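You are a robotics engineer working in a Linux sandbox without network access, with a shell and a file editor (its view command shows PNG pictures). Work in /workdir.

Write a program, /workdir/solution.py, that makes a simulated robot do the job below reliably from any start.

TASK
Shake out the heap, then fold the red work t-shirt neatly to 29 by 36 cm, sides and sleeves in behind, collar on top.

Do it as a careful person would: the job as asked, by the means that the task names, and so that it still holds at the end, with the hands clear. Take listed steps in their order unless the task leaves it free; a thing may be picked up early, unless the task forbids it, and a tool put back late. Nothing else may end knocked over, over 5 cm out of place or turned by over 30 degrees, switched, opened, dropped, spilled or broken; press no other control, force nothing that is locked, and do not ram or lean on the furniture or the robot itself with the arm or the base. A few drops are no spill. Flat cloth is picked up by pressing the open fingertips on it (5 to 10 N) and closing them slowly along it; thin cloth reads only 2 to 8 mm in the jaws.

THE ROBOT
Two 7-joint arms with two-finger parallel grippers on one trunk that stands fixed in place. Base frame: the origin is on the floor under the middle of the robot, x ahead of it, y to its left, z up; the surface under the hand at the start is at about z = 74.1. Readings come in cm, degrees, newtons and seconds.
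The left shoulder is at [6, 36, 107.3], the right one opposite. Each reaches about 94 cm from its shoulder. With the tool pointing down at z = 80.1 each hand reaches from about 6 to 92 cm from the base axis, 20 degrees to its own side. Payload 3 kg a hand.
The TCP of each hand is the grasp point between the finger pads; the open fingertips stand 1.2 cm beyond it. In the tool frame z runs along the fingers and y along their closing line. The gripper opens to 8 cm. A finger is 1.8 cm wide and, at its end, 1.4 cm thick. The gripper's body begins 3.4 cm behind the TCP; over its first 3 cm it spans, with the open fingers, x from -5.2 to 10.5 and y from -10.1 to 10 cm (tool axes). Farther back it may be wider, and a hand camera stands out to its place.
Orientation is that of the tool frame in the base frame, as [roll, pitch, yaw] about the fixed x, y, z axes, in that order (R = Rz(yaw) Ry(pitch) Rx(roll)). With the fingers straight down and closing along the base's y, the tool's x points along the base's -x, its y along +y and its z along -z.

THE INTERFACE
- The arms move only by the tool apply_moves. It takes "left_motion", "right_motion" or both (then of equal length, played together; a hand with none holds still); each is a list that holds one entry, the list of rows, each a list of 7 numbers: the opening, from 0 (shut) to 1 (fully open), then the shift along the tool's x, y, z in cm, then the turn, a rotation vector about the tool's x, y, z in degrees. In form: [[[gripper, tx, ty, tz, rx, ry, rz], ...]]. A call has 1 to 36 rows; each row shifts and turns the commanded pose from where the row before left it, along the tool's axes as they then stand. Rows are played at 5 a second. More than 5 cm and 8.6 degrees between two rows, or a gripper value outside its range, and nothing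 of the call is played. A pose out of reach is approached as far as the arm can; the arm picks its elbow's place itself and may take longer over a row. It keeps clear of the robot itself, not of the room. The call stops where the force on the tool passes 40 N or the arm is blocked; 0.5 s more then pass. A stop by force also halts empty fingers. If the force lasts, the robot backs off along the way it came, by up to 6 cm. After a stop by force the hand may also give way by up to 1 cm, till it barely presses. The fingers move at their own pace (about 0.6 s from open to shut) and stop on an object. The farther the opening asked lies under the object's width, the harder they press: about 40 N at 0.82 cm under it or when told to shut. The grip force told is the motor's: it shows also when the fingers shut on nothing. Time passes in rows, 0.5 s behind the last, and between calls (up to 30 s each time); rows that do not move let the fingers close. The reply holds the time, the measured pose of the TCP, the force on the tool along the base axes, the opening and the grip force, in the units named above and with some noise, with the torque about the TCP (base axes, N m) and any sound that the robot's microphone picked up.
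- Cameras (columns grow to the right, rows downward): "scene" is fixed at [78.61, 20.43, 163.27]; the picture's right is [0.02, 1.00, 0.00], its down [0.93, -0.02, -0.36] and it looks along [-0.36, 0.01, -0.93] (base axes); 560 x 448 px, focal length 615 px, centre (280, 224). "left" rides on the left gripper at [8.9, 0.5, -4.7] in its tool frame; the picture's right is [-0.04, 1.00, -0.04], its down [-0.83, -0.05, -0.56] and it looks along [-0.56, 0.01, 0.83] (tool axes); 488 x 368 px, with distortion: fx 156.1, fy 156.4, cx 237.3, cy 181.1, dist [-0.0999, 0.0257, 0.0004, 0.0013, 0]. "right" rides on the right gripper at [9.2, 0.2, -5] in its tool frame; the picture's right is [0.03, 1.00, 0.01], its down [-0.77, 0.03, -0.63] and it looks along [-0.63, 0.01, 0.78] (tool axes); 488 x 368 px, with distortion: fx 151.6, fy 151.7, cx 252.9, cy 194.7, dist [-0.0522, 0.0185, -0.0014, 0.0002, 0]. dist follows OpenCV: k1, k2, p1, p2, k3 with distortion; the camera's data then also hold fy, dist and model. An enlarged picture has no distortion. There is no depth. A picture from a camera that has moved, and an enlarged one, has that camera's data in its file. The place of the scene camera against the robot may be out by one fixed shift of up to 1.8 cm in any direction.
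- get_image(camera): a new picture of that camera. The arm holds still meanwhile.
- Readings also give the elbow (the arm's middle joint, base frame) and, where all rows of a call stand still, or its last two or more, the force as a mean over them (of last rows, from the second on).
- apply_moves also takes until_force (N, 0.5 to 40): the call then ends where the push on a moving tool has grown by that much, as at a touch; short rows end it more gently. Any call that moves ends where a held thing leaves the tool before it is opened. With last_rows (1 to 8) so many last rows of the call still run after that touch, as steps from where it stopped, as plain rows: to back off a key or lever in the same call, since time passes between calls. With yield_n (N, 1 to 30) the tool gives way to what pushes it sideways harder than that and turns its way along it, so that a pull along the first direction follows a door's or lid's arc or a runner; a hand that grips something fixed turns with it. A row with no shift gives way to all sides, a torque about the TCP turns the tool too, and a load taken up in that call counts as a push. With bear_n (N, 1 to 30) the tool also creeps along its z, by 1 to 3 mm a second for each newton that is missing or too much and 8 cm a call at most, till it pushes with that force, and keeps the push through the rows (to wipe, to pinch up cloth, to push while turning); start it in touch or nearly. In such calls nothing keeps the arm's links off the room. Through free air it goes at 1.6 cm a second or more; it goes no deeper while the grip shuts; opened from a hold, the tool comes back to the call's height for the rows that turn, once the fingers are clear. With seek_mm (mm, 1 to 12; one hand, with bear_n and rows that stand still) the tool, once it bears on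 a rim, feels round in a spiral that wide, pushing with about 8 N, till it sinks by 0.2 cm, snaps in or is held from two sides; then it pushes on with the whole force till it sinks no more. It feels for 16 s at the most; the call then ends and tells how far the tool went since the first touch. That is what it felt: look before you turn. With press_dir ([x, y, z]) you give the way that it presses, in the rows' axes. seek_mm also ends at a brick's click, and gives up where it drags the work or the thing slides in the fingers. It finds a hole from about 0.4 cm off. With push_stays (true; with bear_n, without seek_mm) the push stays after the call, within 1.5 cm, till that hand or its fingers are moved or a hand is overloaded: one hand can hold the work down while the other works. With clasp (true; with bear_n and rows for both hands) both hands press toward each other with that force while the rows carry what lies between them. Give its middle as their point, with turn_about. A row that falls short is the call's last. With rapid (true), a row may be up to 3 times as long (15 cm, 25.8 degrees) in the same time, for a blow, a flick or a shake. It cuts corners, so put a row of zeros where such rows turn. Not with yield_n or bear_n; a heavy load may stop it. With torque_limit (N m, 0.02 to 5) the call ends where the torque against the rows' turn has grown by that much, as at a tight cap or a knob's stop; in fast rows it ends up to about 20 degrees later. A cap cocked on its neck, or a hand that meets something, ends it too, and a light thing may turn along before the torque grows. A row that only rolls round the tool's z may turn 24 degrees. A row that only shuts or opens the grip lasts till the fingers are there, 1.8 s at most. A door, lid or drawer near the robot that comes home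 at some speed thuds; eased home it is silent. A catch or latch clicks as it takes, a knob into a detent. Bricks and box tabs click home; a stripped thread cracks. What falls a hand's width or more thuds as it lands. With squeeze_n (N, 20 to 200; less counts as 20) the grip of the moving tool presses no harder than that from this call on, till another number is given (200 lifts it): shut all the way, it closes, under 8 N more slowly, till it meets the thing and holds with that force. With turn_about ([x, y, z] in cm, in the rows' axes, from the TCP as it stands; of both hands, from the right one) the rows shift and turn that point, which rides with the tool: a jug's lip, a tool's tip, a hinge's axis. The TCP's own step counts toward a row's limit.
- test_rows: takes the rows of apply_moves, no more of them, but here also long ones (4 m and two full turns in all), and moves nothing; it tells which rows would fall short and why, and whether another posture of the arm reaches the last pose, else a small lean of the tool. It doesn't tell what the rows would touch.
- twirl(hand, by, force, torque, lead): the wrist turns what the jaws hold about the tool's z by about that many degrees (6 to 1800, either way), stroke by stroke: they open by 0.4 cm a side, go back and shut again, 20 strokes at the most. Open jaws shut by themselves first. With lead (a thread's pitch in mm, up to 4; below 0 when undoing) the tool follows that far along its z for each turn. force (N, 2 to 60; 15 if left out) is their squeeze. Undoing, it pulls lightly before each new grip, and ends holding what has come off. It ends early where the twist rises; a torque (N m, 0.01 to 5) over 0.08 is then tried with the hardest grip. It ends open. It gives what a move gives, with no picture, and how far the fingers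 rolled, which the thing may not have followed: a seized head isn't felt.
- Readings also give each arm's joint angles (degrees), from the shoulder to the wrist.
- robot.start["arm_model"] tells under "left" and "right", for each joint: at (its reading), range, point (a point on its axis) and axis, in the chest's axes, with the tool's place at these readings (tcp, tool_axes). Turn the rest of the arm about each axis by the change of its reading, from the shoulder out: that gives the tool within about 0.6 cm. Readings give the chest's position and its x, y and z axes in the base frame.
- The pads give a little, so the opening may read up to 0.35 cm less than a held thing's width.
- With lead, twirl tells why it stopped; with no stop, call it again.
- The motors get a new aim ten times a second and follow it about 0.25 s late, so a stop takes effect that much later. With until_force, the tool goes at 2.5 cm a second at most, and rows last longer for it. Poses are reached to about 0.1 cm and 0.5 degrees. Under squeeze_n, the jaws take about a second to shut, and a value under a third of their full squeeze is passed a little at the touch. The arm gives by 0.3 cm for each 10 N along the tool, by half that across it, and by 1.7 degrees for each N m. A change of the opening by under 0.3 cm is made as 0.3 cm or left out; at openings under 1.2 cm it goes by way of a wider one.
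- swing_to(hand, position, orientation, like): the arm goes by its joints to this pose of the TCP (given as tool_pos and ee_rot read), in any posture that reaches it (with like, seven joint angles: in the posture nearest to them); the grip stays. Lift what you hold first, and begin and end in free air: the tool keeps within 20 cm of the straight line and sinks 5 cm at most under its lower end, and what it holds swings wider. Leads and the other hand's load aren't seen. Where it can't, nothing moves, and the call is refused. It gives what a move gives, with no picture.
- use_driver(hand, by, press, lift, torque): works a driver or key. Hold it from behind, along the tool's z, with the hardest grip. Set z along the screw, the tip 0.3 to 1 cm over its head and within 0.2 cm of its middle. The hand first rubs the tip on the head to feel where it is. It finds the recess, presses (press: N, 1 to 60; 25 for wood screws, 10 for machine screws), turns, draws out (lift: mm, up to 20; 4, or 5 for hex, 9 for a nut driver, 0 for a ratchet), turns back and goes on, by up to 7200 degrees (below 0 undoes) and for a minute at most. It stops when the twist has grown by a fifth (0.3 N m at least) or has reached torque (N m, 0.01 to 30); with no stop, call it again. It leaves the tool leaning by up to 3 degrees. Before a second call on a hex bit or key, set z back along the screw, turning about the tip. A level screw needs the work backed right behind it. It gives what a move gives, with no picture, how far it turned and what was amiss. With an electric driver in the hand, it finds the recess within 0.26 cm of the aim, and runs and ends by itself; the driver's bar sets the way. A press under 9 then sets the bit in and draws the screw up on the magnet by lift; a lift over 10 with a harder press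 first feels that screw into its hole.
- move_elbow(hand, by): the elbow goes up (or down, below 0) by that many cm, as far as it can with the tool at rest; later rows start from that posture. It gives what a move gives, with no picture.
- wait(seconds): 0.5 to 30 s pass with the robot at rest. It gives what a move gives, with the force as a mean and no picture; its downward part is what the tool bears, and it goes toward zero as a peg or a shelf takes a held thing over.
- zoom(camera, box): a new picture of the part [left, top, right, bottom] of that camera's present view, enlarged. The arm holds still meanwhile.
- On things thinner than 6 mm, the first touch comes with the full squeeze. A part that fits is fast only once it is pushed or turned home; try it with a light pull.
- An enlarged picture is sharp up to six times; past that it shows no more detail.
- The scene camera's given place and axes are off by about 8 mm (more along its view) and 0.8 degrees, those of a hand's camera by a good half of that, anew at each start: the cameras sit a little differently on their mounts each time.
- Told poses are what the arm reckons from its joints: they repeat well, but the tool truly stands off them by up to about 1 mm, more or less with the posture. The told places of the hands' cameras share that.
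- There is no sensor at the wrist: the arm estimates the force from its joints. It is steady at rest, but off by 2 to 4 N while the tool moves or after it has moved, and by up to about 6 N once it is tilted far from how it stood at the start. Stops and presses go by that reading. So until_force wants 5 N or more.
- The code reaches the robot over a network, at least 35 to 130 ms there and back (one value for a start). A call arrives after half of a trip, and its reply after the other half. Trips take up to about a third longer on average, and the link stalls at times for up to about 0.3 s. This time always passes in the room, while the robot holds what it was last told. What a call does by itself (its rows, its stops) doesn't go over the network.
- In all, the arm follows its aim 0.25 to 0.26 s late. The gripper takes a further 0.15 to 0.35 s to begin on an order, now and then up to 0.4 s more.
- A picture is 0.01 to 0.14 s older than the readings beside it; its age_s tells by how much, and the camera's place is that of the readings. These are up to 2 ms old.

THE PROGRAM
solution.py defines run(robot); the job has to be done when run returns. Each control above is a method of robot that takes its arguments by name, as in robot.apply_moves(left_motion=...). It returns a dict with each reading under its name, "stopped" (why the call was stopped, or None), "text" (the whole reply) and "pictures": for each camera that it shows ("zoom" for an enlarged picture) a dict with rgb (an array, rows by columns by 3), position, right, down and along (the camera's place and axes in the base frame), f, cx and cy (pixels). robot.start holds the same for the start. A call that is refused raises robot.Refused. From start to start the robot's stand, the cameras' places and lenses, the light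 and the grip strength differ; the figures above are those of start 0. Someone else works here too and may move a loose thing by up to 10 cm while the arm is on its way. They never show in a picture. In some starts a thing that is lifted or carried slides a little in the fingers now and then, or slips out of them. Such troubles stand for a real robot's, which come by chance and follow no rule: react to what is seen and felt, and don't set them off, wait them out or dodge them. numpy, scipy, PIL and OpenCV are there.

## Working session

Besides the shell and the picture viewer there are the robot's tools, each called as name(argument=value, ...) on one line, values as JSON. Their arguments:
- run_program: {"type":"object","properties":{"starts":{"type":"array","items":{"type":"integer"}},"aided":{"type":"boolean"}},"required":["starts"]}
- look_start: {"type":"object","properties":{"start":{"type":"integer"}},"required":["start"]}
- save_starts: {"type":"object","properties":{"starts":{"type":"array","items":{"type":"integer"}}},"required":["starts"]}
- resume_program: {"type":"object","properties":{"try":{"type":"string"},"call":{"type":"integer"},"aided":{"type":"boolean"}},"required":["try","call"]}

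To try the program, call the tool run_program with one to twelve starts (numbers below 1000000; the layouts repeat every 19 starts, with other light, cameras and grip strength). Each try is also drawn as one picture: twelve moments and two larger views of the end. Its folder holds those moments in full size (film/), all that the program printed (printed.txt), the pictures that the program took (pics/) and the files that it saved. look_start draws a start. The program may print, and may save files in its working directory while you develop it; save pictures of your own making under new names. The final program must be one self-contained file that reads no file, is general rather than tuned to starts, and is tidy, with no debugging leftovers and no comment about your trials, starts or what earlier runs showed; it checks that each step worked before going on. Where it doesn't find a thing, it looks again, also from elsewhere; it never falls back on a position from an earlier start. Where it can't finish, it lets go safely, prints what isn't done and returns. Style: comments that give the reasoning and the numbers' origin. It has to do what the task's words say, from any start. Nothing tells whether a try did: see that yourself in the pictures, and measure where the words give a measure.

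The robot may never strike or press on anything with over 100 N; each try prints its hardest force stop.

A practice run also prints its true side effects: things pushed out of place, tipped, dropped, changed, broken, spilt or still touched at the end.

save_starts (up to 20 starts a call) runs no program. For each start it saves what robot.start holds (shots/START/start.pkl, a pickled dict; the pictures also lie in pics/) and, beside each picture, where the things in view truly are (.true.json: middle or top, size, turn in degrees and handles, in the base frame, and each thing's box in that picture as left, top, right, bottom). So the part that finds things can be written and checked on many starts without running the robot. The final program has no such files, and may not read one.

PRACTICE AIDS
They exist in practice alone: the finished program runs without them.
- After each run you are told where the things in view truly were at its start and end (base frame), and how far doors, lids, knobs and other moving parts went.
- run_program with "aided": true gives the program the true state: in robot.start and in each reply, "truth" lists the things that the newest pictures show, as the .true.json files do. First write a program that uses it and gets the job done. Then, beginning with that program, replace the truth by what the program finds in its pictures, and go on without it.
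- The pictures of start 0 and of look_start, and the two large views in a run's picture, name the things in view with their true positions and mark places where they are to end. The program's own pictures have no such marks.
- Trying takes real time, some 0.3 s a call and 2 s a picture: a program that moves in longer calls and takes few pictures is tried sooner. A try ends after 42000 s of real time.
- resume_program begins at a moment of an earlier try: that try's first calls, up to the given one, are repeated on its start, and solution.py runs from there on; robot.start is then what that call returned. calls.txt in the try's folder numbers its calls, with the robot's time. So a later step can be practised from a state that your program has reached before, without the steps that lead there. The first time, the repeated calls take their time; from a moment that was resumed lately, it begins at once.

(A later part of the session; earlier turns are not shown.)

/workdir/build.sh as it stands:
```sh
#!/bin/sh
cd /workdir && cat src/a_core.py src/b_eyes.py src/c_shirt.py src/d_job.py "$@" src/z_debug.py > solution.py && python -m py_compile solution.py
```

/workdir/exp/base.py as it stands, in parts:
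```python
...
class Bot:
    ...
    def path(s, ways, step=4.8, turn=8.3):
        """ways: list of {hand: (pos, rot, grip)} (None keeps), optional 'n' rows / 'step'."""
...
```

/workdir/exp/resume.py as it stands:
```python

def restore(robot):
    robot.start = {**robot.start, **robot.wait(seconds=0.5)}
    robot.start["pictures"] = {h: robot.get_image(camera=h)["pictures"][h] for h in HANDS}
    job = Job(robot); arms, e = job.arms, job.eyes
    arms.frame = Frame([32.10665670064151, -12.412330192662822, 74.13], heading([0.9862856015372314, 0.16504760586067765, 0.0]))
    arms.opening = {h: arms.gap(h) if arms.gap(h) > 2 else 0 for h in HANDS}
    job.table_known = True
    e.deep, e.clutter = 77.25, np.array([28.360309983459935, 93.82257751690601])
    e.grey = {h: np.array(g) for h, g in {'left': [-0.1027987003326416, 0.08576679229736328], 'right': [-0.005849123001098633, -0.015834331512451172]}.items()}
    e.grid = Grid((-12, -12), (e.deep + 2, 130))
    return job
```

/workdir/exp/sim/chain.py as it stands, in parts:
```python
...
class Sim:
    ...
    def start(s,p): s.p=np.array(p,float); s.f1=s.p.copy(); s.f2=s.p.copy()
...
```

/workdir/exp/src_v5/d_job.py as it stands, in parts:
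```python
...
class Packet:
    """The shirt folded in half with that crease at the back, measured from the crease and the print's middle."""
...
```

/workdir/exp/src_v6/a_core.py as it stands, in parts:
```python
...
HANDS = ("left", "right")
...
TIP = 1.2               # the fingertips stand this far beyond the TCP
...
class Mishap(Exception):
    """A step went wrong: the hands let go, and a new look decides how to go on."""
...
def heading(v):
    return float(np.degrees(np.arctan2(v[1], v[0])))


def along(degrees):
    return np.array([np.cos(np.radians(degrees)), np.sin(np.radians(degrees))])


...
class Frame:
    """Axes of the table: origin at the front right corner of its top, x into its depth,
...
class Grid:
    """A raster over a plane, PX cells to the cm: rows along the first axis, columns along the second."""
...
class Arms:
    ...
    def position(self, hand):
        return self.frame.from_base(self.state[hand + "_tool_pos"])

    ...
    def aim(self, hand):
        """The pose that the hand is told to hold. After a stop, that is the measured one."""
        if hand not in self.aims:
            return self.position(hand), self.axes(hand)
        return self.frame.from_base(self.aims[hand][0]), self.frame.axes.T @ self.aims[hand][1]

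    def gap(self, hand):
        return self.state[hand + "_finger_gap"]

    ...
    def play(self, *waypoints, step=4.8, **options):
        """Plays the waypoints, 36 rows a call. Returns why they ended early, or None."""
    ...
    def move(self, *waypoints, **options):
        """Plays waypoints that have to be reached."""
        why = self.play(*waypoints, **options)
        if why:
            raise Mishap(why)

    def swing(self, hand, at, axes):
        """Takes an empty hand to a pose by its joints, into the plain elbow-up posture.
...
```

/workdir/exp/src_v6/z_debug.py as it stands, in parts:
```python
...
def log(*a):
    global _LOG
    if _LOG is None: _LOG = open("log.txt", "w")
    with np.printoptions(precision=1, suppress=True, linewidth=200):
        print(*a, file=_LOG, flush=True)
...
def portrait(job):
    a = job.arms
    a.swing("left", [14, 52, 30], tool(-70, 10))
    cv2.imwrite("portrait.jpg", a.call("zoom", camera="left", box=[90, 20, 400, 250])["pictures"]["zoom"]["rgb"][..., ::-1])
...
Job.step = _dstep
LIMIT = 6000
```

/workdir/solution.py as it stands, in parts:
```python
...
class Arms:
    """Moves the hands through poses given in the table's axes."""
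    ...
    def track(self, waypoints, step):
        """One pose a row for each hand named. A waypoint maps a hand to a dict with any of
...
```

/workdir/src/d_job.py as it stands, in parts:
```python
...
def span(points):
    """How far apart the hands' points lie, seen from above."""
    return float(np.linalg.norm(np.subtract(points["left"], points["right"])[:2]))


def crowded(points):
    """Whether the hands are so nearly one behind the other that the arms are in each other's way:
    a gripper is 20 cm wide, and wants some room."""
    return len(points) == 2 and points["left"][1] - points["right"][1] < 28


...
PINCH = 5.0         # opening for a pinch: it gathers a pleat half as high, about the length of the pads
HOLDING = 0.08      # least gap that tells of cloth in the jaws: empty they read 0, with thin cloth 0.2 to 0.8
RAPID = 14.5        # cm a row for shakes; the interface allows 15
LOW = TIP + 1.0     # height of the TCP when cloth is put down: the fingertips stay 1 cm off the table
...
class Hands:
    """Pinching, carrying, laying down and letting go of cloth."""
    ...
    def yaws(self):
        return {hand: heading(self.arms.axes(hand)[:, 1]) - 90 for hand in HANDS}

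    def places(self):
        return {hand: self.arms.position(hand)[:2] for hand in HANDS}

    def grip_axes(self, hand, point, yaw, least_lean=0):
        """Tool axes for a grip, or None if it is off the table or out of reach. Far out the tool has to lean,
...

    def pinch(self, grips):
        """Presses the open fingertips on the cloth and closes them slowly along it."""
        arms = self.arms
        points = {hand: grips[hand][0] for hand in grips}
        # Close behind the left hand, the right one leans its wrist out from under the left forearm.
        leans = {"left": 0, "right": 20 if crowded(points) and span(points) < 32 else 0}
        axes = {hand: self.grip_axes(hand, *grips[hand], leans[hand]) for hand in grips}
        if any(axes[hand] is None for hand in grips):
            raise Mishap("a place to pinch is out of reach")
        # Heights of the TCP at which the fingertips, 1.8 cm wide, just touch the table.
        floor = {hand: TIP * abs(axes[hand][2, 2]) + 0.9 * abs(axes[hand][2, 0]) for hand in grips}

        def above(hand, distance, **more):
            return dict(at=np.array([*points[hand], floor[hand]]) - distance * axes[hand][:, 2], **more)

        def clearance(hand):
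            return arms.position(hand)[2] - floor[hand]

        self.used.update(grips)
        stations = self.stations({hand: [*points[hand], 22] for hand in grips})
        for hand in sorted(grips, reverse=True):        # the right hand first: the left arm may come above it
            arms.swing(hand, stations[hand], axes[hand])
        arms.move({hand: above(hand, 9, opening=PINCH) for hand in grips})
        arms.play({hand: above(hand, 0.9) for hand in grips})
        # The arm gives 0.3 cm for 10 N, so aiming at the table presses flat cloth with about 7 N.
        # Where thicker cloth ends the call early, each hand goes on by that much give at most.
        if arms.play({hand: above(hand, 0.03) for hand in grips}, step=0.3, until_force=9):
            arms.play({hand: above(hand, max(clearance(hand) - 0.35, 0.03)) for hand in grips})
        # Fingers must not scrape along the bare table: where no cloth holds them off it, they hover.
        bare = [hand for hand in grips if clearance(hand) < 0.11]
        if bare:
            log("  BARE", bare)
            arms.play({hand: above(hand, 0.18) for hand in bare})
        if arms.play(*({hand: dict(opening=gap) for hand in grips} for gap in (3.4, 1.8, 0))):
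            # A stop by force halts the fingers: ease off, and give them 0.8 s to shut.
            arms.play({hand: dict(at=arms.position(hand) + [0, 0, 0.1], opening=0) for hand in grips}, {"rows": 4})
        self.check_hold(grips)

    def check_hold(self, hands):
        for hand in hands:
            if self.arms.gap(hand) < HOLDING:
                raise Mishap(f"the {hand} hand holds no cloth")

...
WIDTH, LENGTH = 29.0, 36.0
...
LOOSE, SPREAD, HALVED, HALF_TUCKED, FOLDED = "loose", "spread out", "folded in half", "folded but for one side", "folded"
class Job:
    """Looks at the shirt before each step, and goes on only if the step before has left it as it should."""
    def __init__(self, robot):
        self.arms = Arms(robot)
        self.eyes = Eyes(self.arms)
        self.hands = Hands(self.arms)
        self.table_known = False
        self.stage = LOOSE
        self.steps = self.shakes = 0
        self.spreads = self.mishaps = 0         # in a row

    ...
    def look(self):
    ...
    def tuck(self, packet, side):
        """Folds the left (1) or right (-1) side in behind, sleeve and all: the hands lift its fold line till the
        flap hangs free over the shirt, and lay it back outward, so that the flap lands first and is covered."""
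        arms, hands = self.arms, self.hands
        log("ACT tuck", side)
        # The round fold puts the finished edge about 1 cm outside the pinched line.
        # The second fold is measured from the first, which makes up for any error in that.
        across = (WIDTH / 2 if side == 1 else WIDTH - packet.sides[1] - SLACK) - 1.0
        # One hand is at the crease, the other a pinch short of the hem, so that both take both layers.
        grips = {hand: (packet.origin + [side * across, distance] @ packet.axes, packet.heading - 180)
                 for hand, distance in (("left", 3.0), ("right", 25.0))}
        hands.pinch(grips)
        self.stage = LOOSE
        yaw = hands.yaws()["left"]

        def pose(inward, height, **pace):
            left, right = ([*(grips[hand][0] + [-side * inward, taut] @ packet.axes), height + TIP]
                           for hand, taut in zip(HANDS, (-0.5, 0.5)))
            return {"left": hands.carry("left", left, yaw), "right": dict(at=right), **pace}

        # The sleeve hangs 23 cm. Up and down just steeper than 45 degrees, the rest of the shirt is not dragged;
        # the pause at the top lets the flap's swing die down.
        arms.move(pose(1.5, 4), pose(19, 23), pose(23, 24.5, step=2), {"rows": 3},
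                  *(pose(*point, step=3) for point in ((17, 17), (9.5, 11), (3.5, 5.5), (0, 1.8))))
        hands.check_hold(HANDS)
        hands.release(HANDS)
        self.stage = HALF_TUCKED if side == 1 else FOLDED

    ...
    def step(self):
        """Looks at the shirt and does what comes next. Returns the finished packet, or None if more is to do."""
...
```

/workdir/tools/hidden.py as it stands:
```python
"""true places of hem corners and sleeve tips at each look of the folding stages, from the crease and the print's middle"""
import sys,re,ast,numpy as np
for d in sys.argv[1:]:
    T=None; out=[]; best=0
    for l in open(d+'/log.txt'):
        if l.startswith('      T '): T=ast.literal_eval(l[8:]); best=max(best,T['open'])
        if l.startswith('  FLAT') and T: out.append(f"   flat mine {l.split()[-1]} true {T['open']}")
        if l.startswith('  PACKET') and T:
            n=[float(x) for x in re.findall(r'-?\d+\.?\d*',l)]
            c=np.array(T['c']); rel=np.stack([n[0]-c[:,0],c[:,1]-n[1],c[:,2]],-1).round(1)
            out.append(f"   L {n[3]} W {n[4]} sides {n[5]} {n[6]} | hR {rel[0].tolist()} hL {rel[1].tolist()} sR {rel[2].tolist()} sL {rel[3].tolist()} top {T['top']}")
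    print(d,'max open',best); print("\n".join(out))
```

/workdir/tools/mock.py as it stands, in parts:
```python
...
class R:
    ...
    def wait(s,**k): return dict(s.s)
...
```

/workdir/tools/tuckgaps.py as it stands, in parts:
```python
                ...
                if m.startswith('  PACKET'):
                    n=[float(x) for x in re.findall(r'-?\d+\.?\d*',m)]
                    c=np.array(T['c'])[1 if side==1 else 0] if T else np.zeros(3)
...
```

```bash
cd /workdir && for s in 014_start109 014_start117 012_start11; do echo == $s; awk '/^ACT tuck 1/{f=1} f&&/^\[|^      [lr] /{print; n++} n>27{exit}' runs/$s/log.txt | cut -c1-170; grep -B8 "^ACT tuck 1" runs/$s/log.txt | grep -E "VIEW|PACKET"; done; sed -n 168,180p runs/014_start109/calls.txt
```

```text
== 014_start109
[171] swing_to step/tuck/pinch/swing [] {'hand': 'right'} t=447.9 real=5844 
      r [15.4, 20.5, 22.0] F [-0.1, -1.5, -0.7] gap 3.5 q [38, 2, 3, 137, -30, 30, 73]
[172] swing_to step/tuck/pinch/swing [] {'hand': 'left'} t=452.8 real=5847 
      l [37.7, 56.1, 22.0] F [0.8, 0.4, -0.8] gap 3.52 q [5, 27, -1, 96, 0, 55, -3]
[173] apply_moves step/tuck/pinch/play [6, 6] {} t=454.9 real=5848 
      l [37.7, 42.1, 10.2] F [0.1, 0.4, -0.4] gap 5.02 q [15, 40, 1, 95, -1, 44, 9]
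      r [12.3, 42.5, 9.9] F [0.0, -1.4, 0.1] gap 5.0 q [51, 39, 5, 98, -35, 38, 90]
[174] apply_moves step/tuck/pinch/play [2, 2] {} t=456.7 real=5857 
      l [37.7, 42.1, 2.1] F [-0.5, 0.4, -1.1] gap 5.02 q [15, 49, 1, 93, -1, 37, 9]
      r [14.9, 42.5, 2.3] F [1.7, -1.1, -0.3] gap 5.0 q [51, 50, 2, 92, -37, 32, 91]
[175] apply_moves step/tuck/pinch/play [3, 3] {'until_force': 9} t=458.2 real=5871 STOP stopped in row 3 (left hand): the force on the tool changed by as much as was aske
      l [37.8, 42.1, 1.7] F [1.4, 0.5, 1.2] gap 5.02 q [15, 49, 1, 92, -1, 37, 9]
      r [15.2, 42.5, 2.0] F [0.4, -0.5, 1.8] gap 5.0 q [51, 51, 2, 91, -37, 32, 91]
[176] apply_moves step/tuck/pinch/play [1, 1] {} t=459.1 real=5878 
      l [37.7, 42.2, 1.7] F [3.1, -0.5, 5.6] gap 5.02 q [15, 49, 1, 92, -1, 37, 9]
      r [15.2, 42.5, 1.9] F [-1.1, -0.3, 7.5] gap 5.0 q [51, 51, 2, 91, -37, 32, 91]
[177] apply_moves step/tuck/pinch/play [3, 3] {} t=464.0 real=5970 
      l [37.6, 42.1, 1.7] F [1.6, -0.9, 5.3] gap 0.6 q [15, 49, 1, 93, -1, 37, 9]
      r [15.3, 42.4, 1.9] F [0.2, -3.4, 8.8] gap 0.32 q [51, 51, 2, 91, -37, 32, 91]
[178] apply_moves step/tuck/play [26, 26] {} t=470.0 real=6078 
      l [38.0, 42.2, 2.9] F [-0.3, -1.6, -0.1] gap 0.58 q [14, 48, 1, 92, -1, 39, 9]
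      r [14.9, 42.4, 2.8] F [-0.1, -1.3, -0.5] gap 0.32 q [51, 49, 3, 92, -38, 33, 92]
[179] apply_moves step/tuck/release/play [1, 1] {} t=471.2 real=6094 
      l [38.0, 42.2, 2.8] F [1.4, -0.1, -2.0] gap 3.48 q [14, 48, 1, 92, -1, 39, 9]
      r [14.9, 42.4, 2.9] F [-0.9, -1.2, -0.5] gap 3.52 q [51, 49, 3, 92, -38, 33, 91]
[180] apply_moves step/tuck/release/play [6, 6] {'rapid': True} t=473.8 real=6105 
      l [37.9, 56.3, 17.9] F [0.1, 0.3, -1.3] gap 3.48 q [4, 31, 0, 97, 0, 51, -3]
      r [15.0, 20.4, 17.9] F [-0.1, -0.3, 0.7] gap 3.52 q [39, 7, 1, 138, -37, 25, 80]
  VIEW v14_c170 area 1638 pale 86.2
  PACKET [40.5 29.6] [179.3  34.4  53.5  27.4  24. ] fill 0.88
== 014_start117
[145] swing_to step/tuck/pinch/swing [] {'hand': 'right'} t=393.9 real=5383 
      r [15.3, 24.5, 21.9] F [-0.9, -0.4, -0.2] gap 3.46 q [52, 8, -8, 129, -28, 34, 77]
[146] swing_to step/tuck/pinch/swing [] {'hand': 'left'} t=398.6 real=5386 
      l [37.5, 60.0, 22.0] F [1.3, 2.8, -1.7] gap 3.56 q [3, 31, -2, 90, 1, 58, -9]
[147] apply_moves step/tuck/pinch/play [6, 6] {} t=400.4 real=5387 
      l [37.5, 46.0, 10.2] F [0.3, 2.7, -0.7] gap 5.04 q [13, 41, 0, 93, 0, 45, 3]
      r [12.2, 46.6, 9.9] F [-0.1, 0.0, -0.5] gap 4.97 q [61, 47, -4, 84, -22, 43, 84]
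[148] apply_moves step/tuck/pinch/play [2, 2] {} t=401.5 real=5393 
      l [37.5, 46.0, 2.1] F [0.5, 1.8, -1.3] gap 5.04 q [13, 50, 0, 90, 0, 39, 3]
      r [14.9, 46.5, 2.2] F [0.0, -0.3, -0.5] gap 4.97 q [59, 58, -5, 77, -22, 38, 84]
[149] apply_moves step/tuck/pinch/play [3, 3] {'until_force': 9} t=403.0 real=5410 STOP stopped in row 3 (left hand): the force on the tool changed by as much as was aske
      l [37.6, 46.1, 1.8] F [-0.5, 0.6, 0.9] gap 5.04 q [13, 50, 0, 90, 0, 38, 3]
      r [15.1, 46.6, 1.9] F [0.0, -0.9, 0.2] gap 4.97 q [59, 58, -5, 77, -22, 38, 84]
[150] apply_moves step/tuck/pinch/play [1, 1] {} t=403.8 real=5421 
      l [37.6, 46.0, 1.7] F [1.1, 2.0, 4.9] gap 5.04 q [13, 50, 0, 90, 0, 38, 3]
      r [15.1, 46.5, 1.8] F [-1.4, 0.6, 6.2] gap 4.97 q [59, 58, -5, 77, -22, 38, 84]
[151] apply_moves step/tuck/pinch/play [3, 3] {} t=406.9 real=5466 
      l [37.5, 46.0, 1.7] F [1.3, 1.4, 5.7] gap 0.4 q [13, 50, 0, 90, 0, 38, 3]
      r [15.2, 46.4, 1.8] F [-0.5, -0.5, 5.7] gap 0.36 q [59, 58, -5, 77, -22, 37, 84]
[152] apply_moves step/tuck/play [26, 26] {} t=412.8 real=5527 
      l [37.9, 46.1, 2.9] F [0.0, 0.6, -2.0] gap 0.4 q [12, 49, 0, 89, 0, 40, 3]
      r [14.7, 46.4, 2.9] F [-0.9, -1.0, -0.7] gap 0.36 q [59, 56, -4, 79, -23, 38, 85]
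[153] apply_moves step/tuck/release/play [1, 1] {} t=414.2 real=5542 
      l [37.9, 46.0, 2.9] F [0.2, 1.6, -2.2] gap 3.49 q [12, 49, 0, 89, 0, 40, 3]
      r [14.7, 46.4, 2.9] F [-1.4, -0.7, -0.8] gap 3.46 q [59, 56, -4, 79, -23, 38, 84]
[154] apply_moves step/tuck/release/play [6, 6] {'rapid': True} t=416.1 real=5551 
      l [37.8, 60.0, 17.9] F [1.7, 2.9, -2.2] gap 3.53 q [2, 35, 0, 90, 0, 54, -8]
      r [14.7, 24.2, 17.9] F [-1.0, 0.5, -2.3] gap 3.46 q [54, 12, -10, 131, -30, 28, 80]
  VIEW v12_c144 area 1585 pale 73.5
  PACKET [40.3 33.5] [178.9  33.9  52.9  24.   26. ] fill 0.87
== 012_start11
[96] swing_to step/tuck/pinch/swing [] {'hand': 'right'} t=276.5 real=2548 
      r [14.4, 21.8, 22.0] F [0.6, 0.2, -0.8] gap 3.51 q [38, 1, 8, 137, -31, 32, 79]
[97] swing_to step/tuck/pinch/swing [] {'hand': 'left'} t=282.0 real=2552 
      l [37.5, 57.5, 22.0] F [-0.4, 0.2, 2.4] gap 3.45 q [3, 22, -2, 104, 0, 53, -6]
[98] apply_moves step/tuck/pinch/play [6, 6] {} t=283.8 real=2553 
      l [37.5, 43.5, 10.2] F [-2.6, 0.4, 1.6] gap 4.95 q [11, 34, 2, 105, -2, 40, 8]
      r [11.3, 43.9, 9.9] F [-0.1, 2.0, -0.4] gap 5.01 q [52, 41, 9, 95, -38, 42, 95]
[99] apply_moves step/tuck/pinch/play [2, 2] {} t=284.9 real=2560 
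      l [37.5, 43.5, 2.0] F [-1.9, -0.5, 1.6] gap 4.95 q [12, 44, 2, 102, -2, 33, 8]
      r [14.1, 43.8, 2.3] F [0.1, 0.7, -1.0] gap 5.01 q [52, 51, 6, 89, -40, 36, 96]
[100] apply_moves step/tuck/pinch/play [3, 3] {'until_force': 9} t=286.4 real=2585 STOP stopped in row 3 (right hand): the force on the tool changed by as much as was ask
      l [37.5, 43.5, 1.8] F [-1.1, -0.7, 4.5] gap 4.95 q [12, 44, 2, 102, -2, 33, 8]
      r [14.2, 43.9, 2.1] F [1.4, 1.8, 3.8] gap 5.01 q [52, 51, 6, 89, -40, 36, 96]
[101] apply_moves step/tuck/pinch/play [1, 1] {} t=287.2 real=2599 
      l [37.5, 43.5, 1.6] F [-0.6, -1.1, 9.8] gap 4.95 q [12, 44, 2, 102, -2, 32, 8]
      r [14.3, 43.9, 2.0] F [-0.7, 0.1, 7.4] gap 5.01 q [52, 51, 6, 89, -40, 35, 96]
[102] apply_moves step/tuck/pinch/play [3, 3] {} t=291.5 real=2682 
      l [37.6, 43.5, 1.6] F [-2.9, 0.6, 9.9] gap 0.63 q [12, 44, 2, 102, -2, 32, 8]
      r [14.3, 43.8, 1.9] F [1.6, 1.2, 5.1] gap 0.33 q [52, 51, 6, 89, -40, 36, 96]
[103] apply_moves step/tuck/play [26, 26] {} t=297.4 real=2786 
      l [37.9, 43.4, 3.0] F [-2.7, 0.3, 2.4] gap 0.63 q [11, 43, 2, 102, -2, 34, 8]
      r [13.8, 43.7, 2.8] F [0.7, 0.8, 0.8] gap 0.33 q [52, 50, 7, 90, -40, 37, 96]
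[104] apply_moves step/tuck/release/play [1, 1] {} t=298.6 real=2807 
      l [38.0, 43.5, 2.9] F [-2.8, 0.4, 2.1] gap 3.51 q [11, 43, 2, 101, -2, 34, 8]
      r [13.8, 43.7, 2.8] F [1.7, 0.3, -1.0] gap 3.51 q [52, 50, 7, 90, -40, 37, 96]
[105] apply_moves step/tuck/release/play [6, 6] {'rapid': True} t=300.4 real=2822 
      l [38.0, 57.6, 17.7] F [-1.9, -0.2, 1.9] gap 3.51 q [0, 27, 1, 104, 0, 48, -5]
      r [13.7, 21.6, 17.9] F [1.2, 0.5, -0.6] gap 3.51 q [39, 6, 6, 139, -37, 27, 85]
  VIEW v07_c95 area 1584 pale 54.5
  PACKET [40.3 30. ] [179.2  34.6  24.9  25.3] box [34.8 54.2] fill 0.84
168 435.1 s swing_to
169 442.1 s swing_to
170 442.2 s zoom
171 447.9 s swing_to
172 452.8 s swing_to
173 454.9 s apply_moves
174 456.7 s apply_moves
175 458.2 s apply_moves
176 459.1 s apply_moves
177 464.0 s apply_moves
178 470.0 s apply_moves
179 471.2 s apply_moves
180 473.8 s apply_moves
```

```bash
cd /workdir && python - <<'EOF'
J='src/d_job.py'
s=open(J).read()
a=s.index('    def pinch(self, grips):'); b=s.index('    def check_hold(self')
s=s[:a]+'''    def pinch(self, grips):
        """Brings each hand named above its grip, and takes the cloth there."""
        points = {hand: grips[hand][0] for hand in grips}
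        # Close behind the left hand, the right one leans its wrist out from under the left forearm.
        leans = {"left": 0, "right": 20 if crowded(points) and span(points) < 32 else 0}
        axes = {hand: self.grip_axes(hand, *grips[hand], leans[hand]) for hand in grips}
        if any(axes[hand] is None for hand in grips):
            raise Mishap("a place to pinch is out of reach")
        self.used.update(grips)
        stations = self.stations({hand: [*points[hand], 22] for hand in grips})
        for hand in sorted(grips, reverse=True):        # the right hand first: the left arm may come above it
            self.arms.swing(hand, stations[hand], axes[hand])
        self.gather(points, axes)

    def pinch_again(self, hand, point):
        """Smooths out the pleat that a hand has just gathered, by opening on it, and gathers a new one close by."""
        self.arms.play(*({hand: dict(opening=gap)} for gap in (1.8, 3.4, PINCH)))
        self.gather({hand: point}, {hand: self.arms.aim(hand)[1]})

    def gather(self, points, axes):
        """Presses the open fingertips on the cloth and closes them slowly along it."""
        arms = self.arms
        # Heights of the TCP at which the fingertips, 1.8 cm wide, just touch the table.
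        floor = {hand: TIP * abs(axes[hand][2, 2]) + 0.9 * abs(axes[hand][2, 0]) for hand in points}

        def above(hand, distance, **more):
            return dict(at=np.array([*points[hand], floor[hand]]) - distance * axes[hand][:, 2], **more)

        def clearance(hand):
            return arms.position(hand)[2] - floor[hand]

        arms.move({hand: above(hand, 9, opening=PINCH) for hand in points})
        arms.play({hand: above(hand, 0.9) for hand in points})
        # The arm gives 0.3 cm for 10 N, so aiming at the table presses flat cloth with about 7 N.
        # Where thicker cloth ends the call early, each hand goes on by that much give at most.
        if arms.play({hand: above(hand, 0.03) for hand in points}, step=0.3, until_force=9):
            arms.play({hand: above(hand, max(clearance(hand) - 0.35, 0.03)) for hand in points})
        # Fingers must not scrape along the bare table: where no cloth holds them off it, they hover.
        bare = [hand for hand in points if clearance(hand) < 0.11]
        if bare:
            log("  BARE", bare)
            arms.play({hand: above(hand, 0.18) for hand in bare})
        if arms.play(*({hand: dict(opening=gap) for hand in points} for gap in (3.4, 1.8, 0))):
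            # A stop by force halts the fingers: ease off, and give them 0.8 s to shut.
            arms.play({hand: dict(at=arms.position(hand) + [0, 0, 0.1], opening=0) for hand in points}, {"rows": 4})
        self.check_hold(points)

'''+s[b:]
old=s[s.index('        # One hand is at the crease, the other a pinch short'):s.index('        self.stage = LOOSE\n        yaw = hands.yaws()["left"]')]
s=s.replace(old,'''        # One hand is at the crease, the other well short of the hem (33 cm on), so that both take both halves.
        points = {hand: packet.origin + [side * across, distance] @ packet.axes for hand, distance in zip(HANDS, (3.0, 24.5))}
        hands.pinch({hand: (points[hand], packet.heading - 180) for hand in HANDS})
        for shift in ([0.6, -1.2], [-0.6, -1.2]):
            if arms.gap("right") < BOTH_HALVES:         # the hem's corner would drop out and lie askew
                log("  AGAIN", arms.gap("right"))
                hands.pinch_again("right", points["right"] + shift @ packet.axes)
        points = hands.places()
''')
s=s.replace("[*(grips[hand][0] + [-side * inward, taut] @ packet.axes), height + TIP]","[*(points[hand] + [-side * inward, taut] @ packet.axes), height + TIP]")
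s=s.replace('''RAPID = 14.5 ''','''BOTH_HALVES = 0.41  # the gap grows by 0.12 for each ply in the pleat: two read about 0.35, three 0.47
RAPID = 14.5 ''')
open(J,'w').write(s)
EOF
sed -n '/    def tuck/,/    def in_order/p' src/d_job.py
cat > tools/mkresume.py <<'EOF'
"""usage: mkresume.py view.pkl:t ... -> exp/resume.py: restore(robot) gives a Job with the table as known at that look (chosen by robot time t)"""
import sys,pickle,re,os,numpy as np
cases={}
for a in sys.argv[1:]:
    f,t=a.split(':'); d=pickle.load(open(f,'rb'))
    L=open(os.path.dirname(f)+'/log.txt').read(); L=L[L.index('VIEW '+os.path.basename(f)[:-4]):].split('\n')[1]
    cases[float(t)]=dict(origin=d['origin'].tolist(),x=d['axes'][:,0].tolist(),deep=float(d['deep']),clutter=np.asarray(d['clutter']).tolist(),
        grey={h:g.tolist() for h,g in d['grey'].items()},packet=[float(x) for x in re.findall(r'-?\d+\.?\d*',L)] if 'PACKET' in L else None)
open('/workdir/exp/resume.py','w').write(f'''
CASES = {cases!r}
def restore(robot):
    c = CASES[min(CASES, key=lambda t: abs(t - robot.start["t"]))]
    robot.start = {{**robot.start, **robot.wait(seconds=0.5)}}
    robot.start["pictures"] = {{h: robot.get_image(camera=h)["pictures"][h] for h in HANDS}}
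    job = Job(robot); arms, e = job.arms, job.eyes
    arms.frame = Frame(c["origin"], heading(c["x"]))
    arms.opening = {{h: arms.gap(h) if arms.gap(h) > 2 else 0 for h in HANDS}}
    job.table_known = True; job.case = c
    e.deep, e.clutter = c["deep"], np.array(c["clutter"])
    e.grey = {{h: np.array(g) for h, g in c["grey"].items()}}
    e.grid = Grid((-12, -12), (e.deep + 2, 130))
    return job
''')
EOF
python tools/mkresume.py runs/014_start109/v14_c170.pkl:464 runs/014_start117/v12_c144.pkl:406.9 runs/012_start11/v07_c95.pkl:291.5
cat > exp/t_again.py <<'EOF'

def run(robot):
    job = restore(robot); arms, hands = job.arms, job.hands
    hands.used = set(HANDS)
    class P: pass
    p = P(); p.heading = job.case["packet"][2]; p.axes = np.stack([along(p.heading - 90), along(p.heading)])
    p.origin = arms.position("left")[:2] - np.array([WIDTH / 2 - 1, 3.0]) @ p.axes
    pinch = Hands.pinch; Hands.pinch = lambda self, grips: None
    job.tuck(p, 1)
    Hands.pinch = pinch
    job.steps = 20
    job.step()
    Packet(job.look()); portrait(job)
EOF
./build.sh exp/resume.py exp/t_again.py && echo ok; sed -n 100,103p runs/012_start11/calls.txt; sed -n 150,152p runs/014_start117/calls.txt
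```

```text
    def tuck(self, packet, side):
        """Folds the left (1) or right (-1) side in behind, sleeve and all: the hands lift its fold line till the
        flap hangs free over the shirt, and lay it back outward, so that the flap lands first and is covered."""
        arms, hands = self.arms, self.hands
        log("ACT tuck", side)
        # The round fold puts the finished edge about 1 cm outside the pinched line.
        # The second fold is measured from the first, which makes up for any error in that.
        across = (WIDTH / 2 if side == 1 else WIDTH - packet.sides[1] - SLACK) - 1.0
        # One hand is at the crease, the other well short of the hem (33 cm on), so that both take both halves.
        points = {hand: packet.origin + [side * across, distance] @ packet.axes for hand, distance in zip(HANDS, (3.0, 24.5))}
        hands.pinch({hand: (points[hand], packet.heading - 180) for hand in HANDS})
        for shift in ([0.6, -1.2], [-0.6, -1.2]):
            if arms.gap("right") < BOTH_HALVES:         # the hem's corner would drop out and lie askew
                log("  AGAIN", arms.gap("right"))
                hands.pinch_again("right", points["right"] + shift @ packet.axes)
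        points = hands.places()
        self.stage = LOOSE
        yaw = hands.yaws()["left"]

        def pose(inward, height, **pace):
            left, right = ([*(points[hand] + [-side * inward, taut] @ packet.axes), height + TIP]
                           for hand, taut in zip(HANDS, (-0.5, 0.5)))
            return {"left": hands.carry("left", left, yaw), "right": dict(at=right), **pace}

        # The sleeve hangs 23 cm. Up and down just steeper than 45 degrees, the rest of the shirt is not dragged;
        # the pause at the top lets the flap's swing die down.
        arms.move(pose(1.5, 4), pose(19, 23), pose(23, 24.5, step=2), {"rows": 3},
                  *(pose(*point, step=3) for point in ((17, 17), (9.5, 11), (3.5, 5.5), (0, 1.8))))
        hands.check_hold(HANDS)
        hands.release(HANDS)
        self.stage = HALF_TUCKED if side == 1 else FOLDED

    def in_order(self, packet):
ok
100 286.4 s apply_moves
101 287.2 s apply_moves
102 291.5 s apply_moves
103 297.4 s apply_moves
150 403.8 s apply_moves
151 406.9 s apply_moves
152 412.8 s apply_moves
```

resume_program(try="012_start11", call=102, aided=true)

```text
start 11: the program ran to its end; ended at 374 s after 38 calls; force stops 0; side effects: none; picture: runs/017_start11/film.png
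truly, at the start (base frame, cm): red work t-shirt middle [66.0, 22.7, 78.3], its own corners (two of the hem, then the upper outer ends) [[66.3, 32.0, 74.3], [67.7, 21.4, 74.1], [54.5, 32.0, 75.1], [72.7, 28.8, 74.0]], the middle of its top edge [61.7, 12.1, 74.4], 12% lying open
truly, at the end (base frame, cm): red work t-shirt middle [55.9, 8.7, 75.3], its own corners (two of the hem, then the upper outer ends) [[39.6, 4.6, 74.4], [43.4, 14.4, 74.1], [49.8, 8.2, 74.0], [55.0, 10.4, 76.2]], the middle of its top edge [38.1, 8.2, 74.2], 28% lying open
real 2507
```

```bash
cd /workdir; d=$(ls -d runs/017_*); grep -v "      T " $d/log.txt | cut -c1-150 | head -120; python tools/hidden.py $d
```

```text
ACT tuck 1
  AGAIN 0.33
[1] apply_moves tuck/pinch_again/play [3] {} t=295.8 real=1985 
      r [14.2, 43.8, 2.0] F [0.7, 0.3, 0.2] gap 4.98 q [52, 51, 6, 89, -40, 36, 96]
[2] apply_moves tuck/pinch_again/gather/play [2] {} t=296.8 real=2004 
      r [14.2, 44.3, 9.5] F [-0.2, 0.9, -1.2] gap 4.98 q [51, 43, 8, 91, -37, 42, 92]
[3] apply_moves tuck/pinch_again/gather/play [2] {} t=297.8 real=2021 
      r [17.0, 44.3, 2.1] F [1.4, 1.0, 0.8] gap 4.98 q [51, 54, 6, 85, -38, 37, 92]
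[4] apply_moves tuck/pinch_again/gather/play [3] {'until_force': 9} t=299.1 real=2042 STOP stopped in row 3 (right hand): the force on the tool change
      r [17.0, 44.4, 2.0] F [0.4, 0.7, 2.5] gap 4.98 q [51, 54, 6, 84, -38, 37, 92]
[5] apply_moves tuck/pinch_again/gather/play [1] {} t=299.9 real=2055 
      r [17.1, 44.3, 1.9] F [-2.1, 0.6, 7.1] gap 4.98 q [51, 54, 5, 85, -38, 36, 92]
[6] apply_moves tuck/pinch_again/gather/play [3] {} t=302.6 real=2099 
      r [17.2, 44.3, 1.9] F [2.0, 3.0, 6.8] gap 0.45 q [51, 54, 5, 85, -38, 36, 92]
[7] apply_moves tuck/play [26, 26] {} t=308.4 real=2199 
      l [38.1, 43.4, 3.1] F [-2.0, 1.5, 4.4] gap 0.63 q [11, 43, 2, 101, -2, 34, 8]
      r [16.6, 44.2, 2.9] F [2.2, 0.2, 0.8] gap 0.45 q [51, 52, 5, 86, -38, 37, 92]
[8] apply_moves tuck/release/play [1, 1] {} t=309.6 real=2224 
      l [38.2, 43.5, 2.9] F [-1.1, 1.1, 3.7] gap 3.51 q [11, 43, 2, 101, -2, 34, 8]
      r [16.6, 44.1, 2.9] F [1.6, 1.7, 0.4] gap 3.54 q [51, 52, 5, 86, -38, 37, 92]
[9] apply_moves tuck/release/play [7, 7] {'rapid': True} t=311.8 real=2246 
      l [38.2, 57.5, 18.0] F [-0.3, -0.5, -0.3] gap 7.95 q [0, 27, 1, 104, 0, 48, -5]
      r [16.4, 22.1, 18.0] F [0.4, 0.0, 0.2] gap 7.95 q [39, 8, 4, 135, -37, 27, 83]
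[10] swing_to step/look/shed/swing [] {'hand': 'left'} t=314.0 real=2247 
      l [26.0, 62.1, 58.0] F [-1.7, -0.3, 0.6] gap 7.95 q [-6, -20, 0, 113, 7, 57, -14]
[11] zoom look/shed/cloth_on/red_in_air [] {'camera': 'left', 'box': [75, 222, 394, 332]} t=314.0 real=2248 
  ONFINGERS left 0.0
[12] swing_to step/look/shed/swing [] {'hand': 'right'} t=316.7 real=2250 
      r [22.0, 22.0, 58.0] F [0.8, 0.0, -1.2] gap 7.95 q [23, -8, 20, 98, -21, 70, 54]
[13] zoom look/shed/cloth_on/red_in_air [] {'camera': 'right', 'box': [72, 217, 393, 334]} t=316.7 real=2250 
  ONFINGERS right 0.0
[14] swing_to step/look/lookouts/park/swing [] {'hand': 'right'} t=321.9 real=2254 
      r [17.2, -31.3, 37.9] F [-1.0, 0.9, -2.7] gap 7.95 q [-8, -14, -38, 132, 39, 98, -131]
[15] swing_to step/look/lookouts/swing [] {'hand': 'left'} t=326.5 real=2257 
      l [31.0, 48.0, 65.1] F [-1.1, 1.9, -0.2] gap 7.95 q [15, -4, -4, 83, -2, 79, -174]
[16] zoom step/look/top_view [] {'camera': 'left', 'box': [0, 0, 479, 263]} t=326.5 real=2257 
  VIEW v01_c16 area 1248 pale 83.3
  PACKET [41.1 31.4] [180.7  34.5  39.8  14.3  24.3] fill 0.89
ACT tuck -1
[17] swing_to step/tuck/pinch/swing [] {'hand': 'right'} t=331.9 real=2261 
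      r [18.1, -2.9, 22.0] F [-0.3, 1.9, -0.6] gap 7.95 q [42, -22, -29, 162, -46, 24, 59]
[18] swing_to step/tuck/pinch/swing [] {'hand': 'left'} t=337.2 real=2265 
      l [38.2, 32.7, 22.0] F [-0.9, -0.2, 4.6] gap 7.95 q [25, 28, -2, 95, 1, 56, 16]
[19] apply_moves tuck/pinch/gather/play [6, 6] {} t=339.8 real=2267 
      l [38.2, 18.8, 10.2] F [-0.5, 1.9, 1.7] gap 4.95 q [33, 47, 0, 80, 0, 51, 28]
      r [13.7, 18.4, 9.9] F [0.8, 1.5, -0.9] gap 4.95 q [55, 15, -13, 142, -49, 14, 95]
[20] apply_moves step/tuck/pinch/gather/play [2, 2] {} t=341.6 real=2286 
      l [38.2, 18.7, 2.1] F [-0.2, -0.5, 1.9] gap 4.95 q [33, 56, 0, 77, 0, 45, 28]
      r [16.4, 18.5, 2.2] F [0.9, 0.7, 0.2] gap 4.95 q [57, 31, -19, 133, -57, 5, 104]
[21] apply_moves step/tuck/pinch/gather/play [3, 3] {'until_force': 9} t=343.0 real=2312 STOP stopped in row 3 (right hand): the force on the tool cha
      l [38.3, 18.7, 1.7] F [-1.5, 0.2, 4.0] gap 4.95 q [33, 57, 0, 77, 0, 45, 28]
      r [16.6, 18.6, 1.9] F [0.3, 0.7, 0.5] gap 4.95 q [57, 31, -19, 133, -57, 5, 104]
[22] apply_moves step/tuck/pinch/gather/play [1, 1] {} t=343.8 real=2326 
      l [38.2, 18.7, 1.6] F [-2.6, -1.0, 8.2] gap 4.95 q [33, 57, 0, 77, 0, 45, 28]
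      r [16.6, 18.5, 1.9] F [-0.6, 0.8, 6.5] gap 4.95 q [57, 32, -20, 133, -57, 4, 104]
[23] apply_moves step/tuck/pinch/gather/play [3, 3] {} t=346.7 real=2375 
      l [38.3, 18.8, 1.7] F [-2.8, 1.1, 9.5] gap 0.54 q [33, 57, 0, 77, 0, 45, 28]
      r [16.7, 18.5, 1.9] F [0.8, 0.9, 10.1] gap 0.51 q [57, 32, -20, 133, -57, 4, 104]
[24] apply_moves step/tuck/play [26, 26] {} t=352.5 real=2460 
      l [38.8, 18.9, 2.9] F [-2.4, 1.2, 1.9] gap 0.51 q [33, 56, 0, 76, -1, 46, 28]
      r [16.2, 18.5, 3.0] F [0.9, 1.3, -0.2] gap 0.48 q [56, 29, -18, 134, -56, 6, 103]
[25] apply_moves step/tuck/release/play [1, 1] {} t=353.7 real=2478 
      l [38.7, 18.9, 2.9] F [-0.7, 0.2, 0.9] gap 3.51 q [33, 56, 0, 76, -1, 46, 28]
      r [16.2, 18.5, 2.9] F [-0.2, 1.3, -1.8] gap 3.48 q [56, 29, -18, 134, -57, 6, 103]
[26] apply_moves step/tuck/release/play [6, 6] {'rapid': True} t=356.0 real=2494 
      l [38.6, 32.9, 17.9] F [-2.0, 0.0, 1.7] gap 8.01 q [23, 32, 0, 95, 0, 51, 17]
      r [18.0, -2.8, 17.9] F [-0.3, 2.7, 0.4] gap 8.01 q [40, -13, -29, 163, -53, 15, 66]
[27] swing_to look/shed/swing [] {'hand': 'left'} t=358.3 real=2495 
      l [26.0, 62.1, 58.0] F [0.0, -1.9, 1.0] gap 8.01 q [-6, -20, 0, 113, 7, 57, -15]
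[28] zoom look/shed/cloth_on/red_in_air [] {'camera': 'left', 'box': [75, 222, 394, 332]} t=358.3 real=2496 
  ONFINGERS left 0.0
[29] swing_to look/shed/swing [] {'hand': 'right'} t=361.1 real=2498 
      r [22.0, 22.0, 58.1] F [1.0, 2.0, -2.4] gap 8.01 q [23, -8, 21, 98, -21, 70, 54]
[30] zoom look/shed/cloth_on/red_in_air [] {'camera': 'right', 'box': [72, 217, 393, 334]} t=361.1 real=2498 
  ONFINGERS right 0.0
[31] swing_to look/lookouts/park/swing [] {'hand': 'right'} t=366.3 real=2501 
      r [17.2, -31.3, 38.0] F [-1.3, 0.7, -2.3] gap 8.01 q [-7, -14, -38, 132, 39, 98, -131]
[32] swing_to look/lookouts/swing [] {'hand': 'left'} t=370.9 real=2504 
      l [31.0, 48.0, 64.9] F [-1.6, 0.4, -0.3] gap 8.01 q [15, -4, -4, 83, -2, 79, -174]
[33] zoom look/top_view [] {'camera': 'left', 'box': [0, 0, 480, 263]} t=370.9 real=2505 
  VIEW v02_c33 area 973 pale 71.9
  PACKET [41.4 30.2] [181.3  34.8  29.   15.4  13.8] fill 0.94
[34] swing_to portrait/swing [] {'hand': 'left'} t=373.7 real=2506 
      l [14.0, 52.0, 30.0] F [-1.2, -0.6, 1.0] gap 8.01 q [-30, -28, 32, 148, 29, 57, -93]
[35] zoom portrait [] {'camera': 'left', 'box': [90, 20, 400, 250]} t=373.7 real=2507 
runs/017_start11 max open 0.45
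   L 34.5 W 39.8 sides 14.3 24.3 | hR [29.8, -18.0, 0.5] hL [28.0, 3.7, 0.1] sR [20.6, -1.3, 0.8] sL [22.3, -17.2, 1.9] top 4.0
   L 34.8 W 29.0 sides 15.4 13.8 | hR [31.0, -5.3, 0.4] hL [28.4, 4.9, 0.1] sR [21.3, -0.6, 0.0] sL [16.4, 2.2, 2.2] top 4.5
```

```bash
cd /workdir && python - <<'EOF'
import pickle
# (caller chain must contain all words, n-th such move call, hand, share of the rows played)
plan={100:[("rope",3,"left",0.25),("tuck",1,"right",0.45)],
      102:[("rope",2,"left",0.3),("fold_in_half fling",1,"left",0.45)],
      103:[("shake_out fling",1,"right",0.45),("tuck",2,"left",0.4)],
      106:[("shake_out hang",2,"right",0.4),("fold_in_half fling",1,"right",0.4)],
      107:[("shake_out hang",2,"left",0.4),("fold_in_half hang",1,"right",0.2)],
      112:[("spread fling",1,"left",0.4),("tuck",1,"left",0.1)],
      114:[("spread hang",1,"right",0.25),("fold_in_half hang",1,"left",0.35)],
      119:[("spread fling",1,"right",0.75),("tuck",2,"right",0.15)],
      2:[("rope",2,"left",0.6),("spread hang",2,"left",0.5)],
      6:[("shake_out fling",1,"left",0.7),("fold_in_half hang",2,"right",0.5)],
      9:[], 14:[]}
keys={tuple(pickle.load(open(f'shots/{s}/start.pkl','rb'))['left_tool_pos']):p for s,p in plan.items()}
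assert len(keys)==12
open('exp/t_faults.py','w').write(f'''
PLANS = {keys!r}
_FAULTS = []; _COUNT = {{}}
_move = Arms.move
def _fmove(self, *waypoints, **options):
    if not _FAULTS:
        p = np.array(self.robot.start["left_tool_pos"])
        _FAULTS.append(PLANS[min(PLANS, key=lambda k: np.linalg.norm(p - k))])
    names = [f.name for f in _tb.extract_stack()[:-1]]
    for words, n, hand, share in _FAULTS[0]:
        if names[-1] == words.split()[-1] and all(w in names for w in words.split()):
            _COUNT[words] = _COUNT.get(words, 0) + 1
            if _COUNT[words] == n:
                poses = self.track(waypoints, options.get("step", 4.8))
                k = max(2, int(round(share * len(poses[hand]))))
                log("INJECT", words, hand, k, "of", len(poses[hand]))
                rows = [{{**{{h: dict(at=poses[h][i][0], axes=poses[h][i][1], opening=3 if h == hand and i >= k - 2 else 0) for h in poses}}, "step": 15.01}} for i in range(k)]
                self.play(*rows)
                self.play({{hand: dict(opening=0)}})
                raise Mishap("practice slip")
    return _move(self, *waypoints, **options)
Arms.move = _fmove
''')
EOF
sed -i 's/^LIMIT = 6000/LIMIT = 9000/' src/z_debug.py; ./build.sh exp/t_faults.py && python -m pyflakes solution.py; cat tools/mock.py | head -60
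```

```text
"""Kinematic dry run: python tools/mock.py view.pkl[:folds[:opened]] ..."""
import sys,time; sys.path.insert(0,'/workdir/tools')
from offline import *
from scipy.spatial.transform import Rotation as Rot
g=load_src('src/a_core.py','src/b_eyes.py','src/c_shirt.py','src/d_job.py')
np.set_printoptions(precision=1,suppress=True,linewidth=200)
VERB='-v' in sys.argv
class R:
    class Refused(Exception): pass
    def __init__(s):
        s.start=pickle.load(open('/workdir/shots/0/start.pkl','rb')); s.s={k:v for k,v in s.start.items() if k!='pictures'}; s.s['stopped']=None
    def swing_to(s,hand,position,orientation,like=None):
        s.s[hand+'_tool_pos']=position; s.s[hand+'_ee_rot']=orientation; return dict(s.s)
    def wait(s,**k): return dict(s.s)
    def apply_moves(s,**k):
        for h in ('left','right'):
            if h+'_motion' in k:
                p=np.array(s.s[h+'_tool_pos'],float); M=g['turn']('xyz',s.s[h+'_ee_rot']); sp=[];near=[]
                for r in k[h+'_motion'][0]:
                    f=3 if k.get('rapid') else 1
                    assert np.linalg.norm(r[1:4])<=5*f and np.linalg.norm(r[4:])<=8.6*f and 0<=r[0]<=1,r
                    p=p+M@r[1:4]; M=M@Rot.from_rotvec(r[4:],degrees=True).as_matrix()
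                    a=s.arms; q=a.frame.from_base(p); sp.append(a.spare_reach(h,q,a.frame.axes.T@M)); near.append(np.linalg.norm((q-a.shoulder(h))[:2]))
                s.s[h+'_tool_pos']=p.tolist(); s.s[h+'_ee_rot']=Rot.from_matrix(M).as_euler('xyz',degrees=True).tolist(); s.s[h+'_finger_gap']=max(r[0]*8,0.35)
                if VERB or min(sp)<0 or min(near)<24: print('   ',h[0],len(sp),q,'lean %.0f'%np.degrees(np.arccos(min(1,-M[2,2]))),'spare %.1f near %.0f'%(min(sp),min(near)))
        return dict(s.s)
for arg in sys.argv[1:]:
    if arg=='-v': continue
    f,*st=arg.split(':'); v=load_view(g,f); r=R(); job=g['Job'](r); r.arms=job.arms
    job.arms.frame=g['Frame'](v.d['origin'],g['heading'](v.d['axes'][:,0])); e=job.eyes
    e.deep,e.clutter,e.grid=v.d['deep'],np.array([29,94.]),v.grid
    e.top_view=lambda *a,**k: v
    e.hanging_length=lambda *a: 77.; job.table_known=True; job.spreads=2; job.steps=5
    t=time.time(); print(f,'sh',job.arms.shoulder('left')[:2],job.arms.shoulder('right')[:2],round(time.time()-t,1))
    if st: job.stage=g[["SPREAD","HALVED","HALF_TUCKED","FOLDED"][int(st[0])]]
    try: job.step()
    except g['Mishap'] as m: print('MISHAP',m); job.recover()
python3.13: No module named pyflakes
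```

```bash
cd /workdir && sed -i 's/e.top_view=lambda \*a,\*\*k: v$/e.top_view=lambda *a,**k: v; e.cloth_on=lambda h: False/' tools/mock.py && echo "
    job.recover(); job.look()" >> tools/mock.py && python tools/mock.py runs/014_start101/v02*.pkl runs/014_start101/v04*.pkl runs/014_start101/v06*.pkl:0 2>&1 | tail -20; ls runs/014_start101/*.pkl; python tools/mock.py $(ls runs/014_start101/v06*.pkl):0 $(ls runs/014_start101/v07*.pkl):1 $(ls runs/014_start101/v08*.pkl):2 $(ls runs/014_start101/v09*.pkl):3 2>&1 | grep -v LAY | tail -30
```

```text
  BARE ['left', 'right']
  TAUT 46.6 62.0
    LAY [56.5 69.5 65.  87. ] [59.5  9.  65.  87. ]
    LAY [58.5 69.5 59.5 89. ] [60.5  9.  59.5 74. ]
    LAY [58.5 69.5 52.  71. ] [58.5  9.  52.  56. ]
    LAY [50.2 69.5 44.1 53. ] [50.2  9.  44.1 38. ]
    LAY [41.8 69.5 36.3 35. ] [41.8  9.  36.3 20. ]
    LAY [33.5 69.5 28.5 17. ] [33.5  9.  28.5  2. ]
    LAY [25.2 69.5 20.7  0. ] [25.2  9.  20.7  0. ]
    LAY [16.8 69.5 12.8  0. ] [16.8  9.  12.8  0. ]
    LAY [ 8.5 69.5  5.   0. ] [8.5 9.  5.  0. ]
    LAY [ 4.5 69.5  2.2  0. ] [4.5 9.  2.2 0. ]
Traceback (most recent call last):
  File "/workdir/tools/mock.py", line 29, in <module>
    f,*st=arg.split(':'); v=load_view(g,f); r=R(); job=g['Job'](r); r.arms=job.arms
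                            ~~~~~~~~~^^^^^
  File "/workdir/tools/offline.py", line 10, in load_view
    d=pickle.load(open(f,'rb')); sh=d['shape']; grid=g['Grid'](d['low'], d['low']+(np.array(sh)-0.5)/g['PX'])
                  ~~~~^^^^^^^^
FileNotFoundError: [Errno 2] No such file or directory: 'runs/014_start101/v06*.pkl'
runs/014_start101/v01_c4.pkl
runs/014_start101/v02_c10.pkl
runs/014_start101/v03_c22.pkl
runs/014_start101/v04_c36.pkl
runs/014_start101/v05_c51.pkl
runs/014_start101/v06_c66.pkl
runs/014_start101/v07_c82.pkl
runs/014_start101/v08_c95.pkl
runs/014_start101/v09_c108.pkl
runs/014_start101/v06_c66.pkl sh [-27.8  53.5] [-22.1 -18.3] 0.0
  FLAT [ 8.1 88.9 65.7 46.3  0.9] 0.886
ACT half_fold
  BARE ['left', 'right']
  TAUT 39.5 45.5
runs/014_start101/v07_c82.pkl sh [-27.8  53.5] [-22.1 -18.3] 0.0
  PACKET [40.8 31.1] [179.1  34.8  50.   23.3  25.5] fill 0.9
ACT tuck 1
  BARE ['left', 'right']
  AGAIN 0.35
  BARE ['right']
  AGAIN 0.35
  BARE ['right']
runs/014_start101/v08_c95.pkl sh [-27.8  53.5] [-22.1 -18.3] 0.0
  PACKET [41.2 32.4] [179.4  35.   38.9  13.6  25.2] fill 0.92
ACT tuck -1
  BARE ['left', 'right']
  AGAIN 0.35
  BARE ['right']
  AGAIN 0.35
  BARE ['right']
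runs/014_start101/v09_c108.pkl sh [-27.8  53.5] [-22.1 -18.3] 0.0
  PACKET [41.5 30.5] [180.   34.5  28.4  15.   13.8] fill 0.94
```

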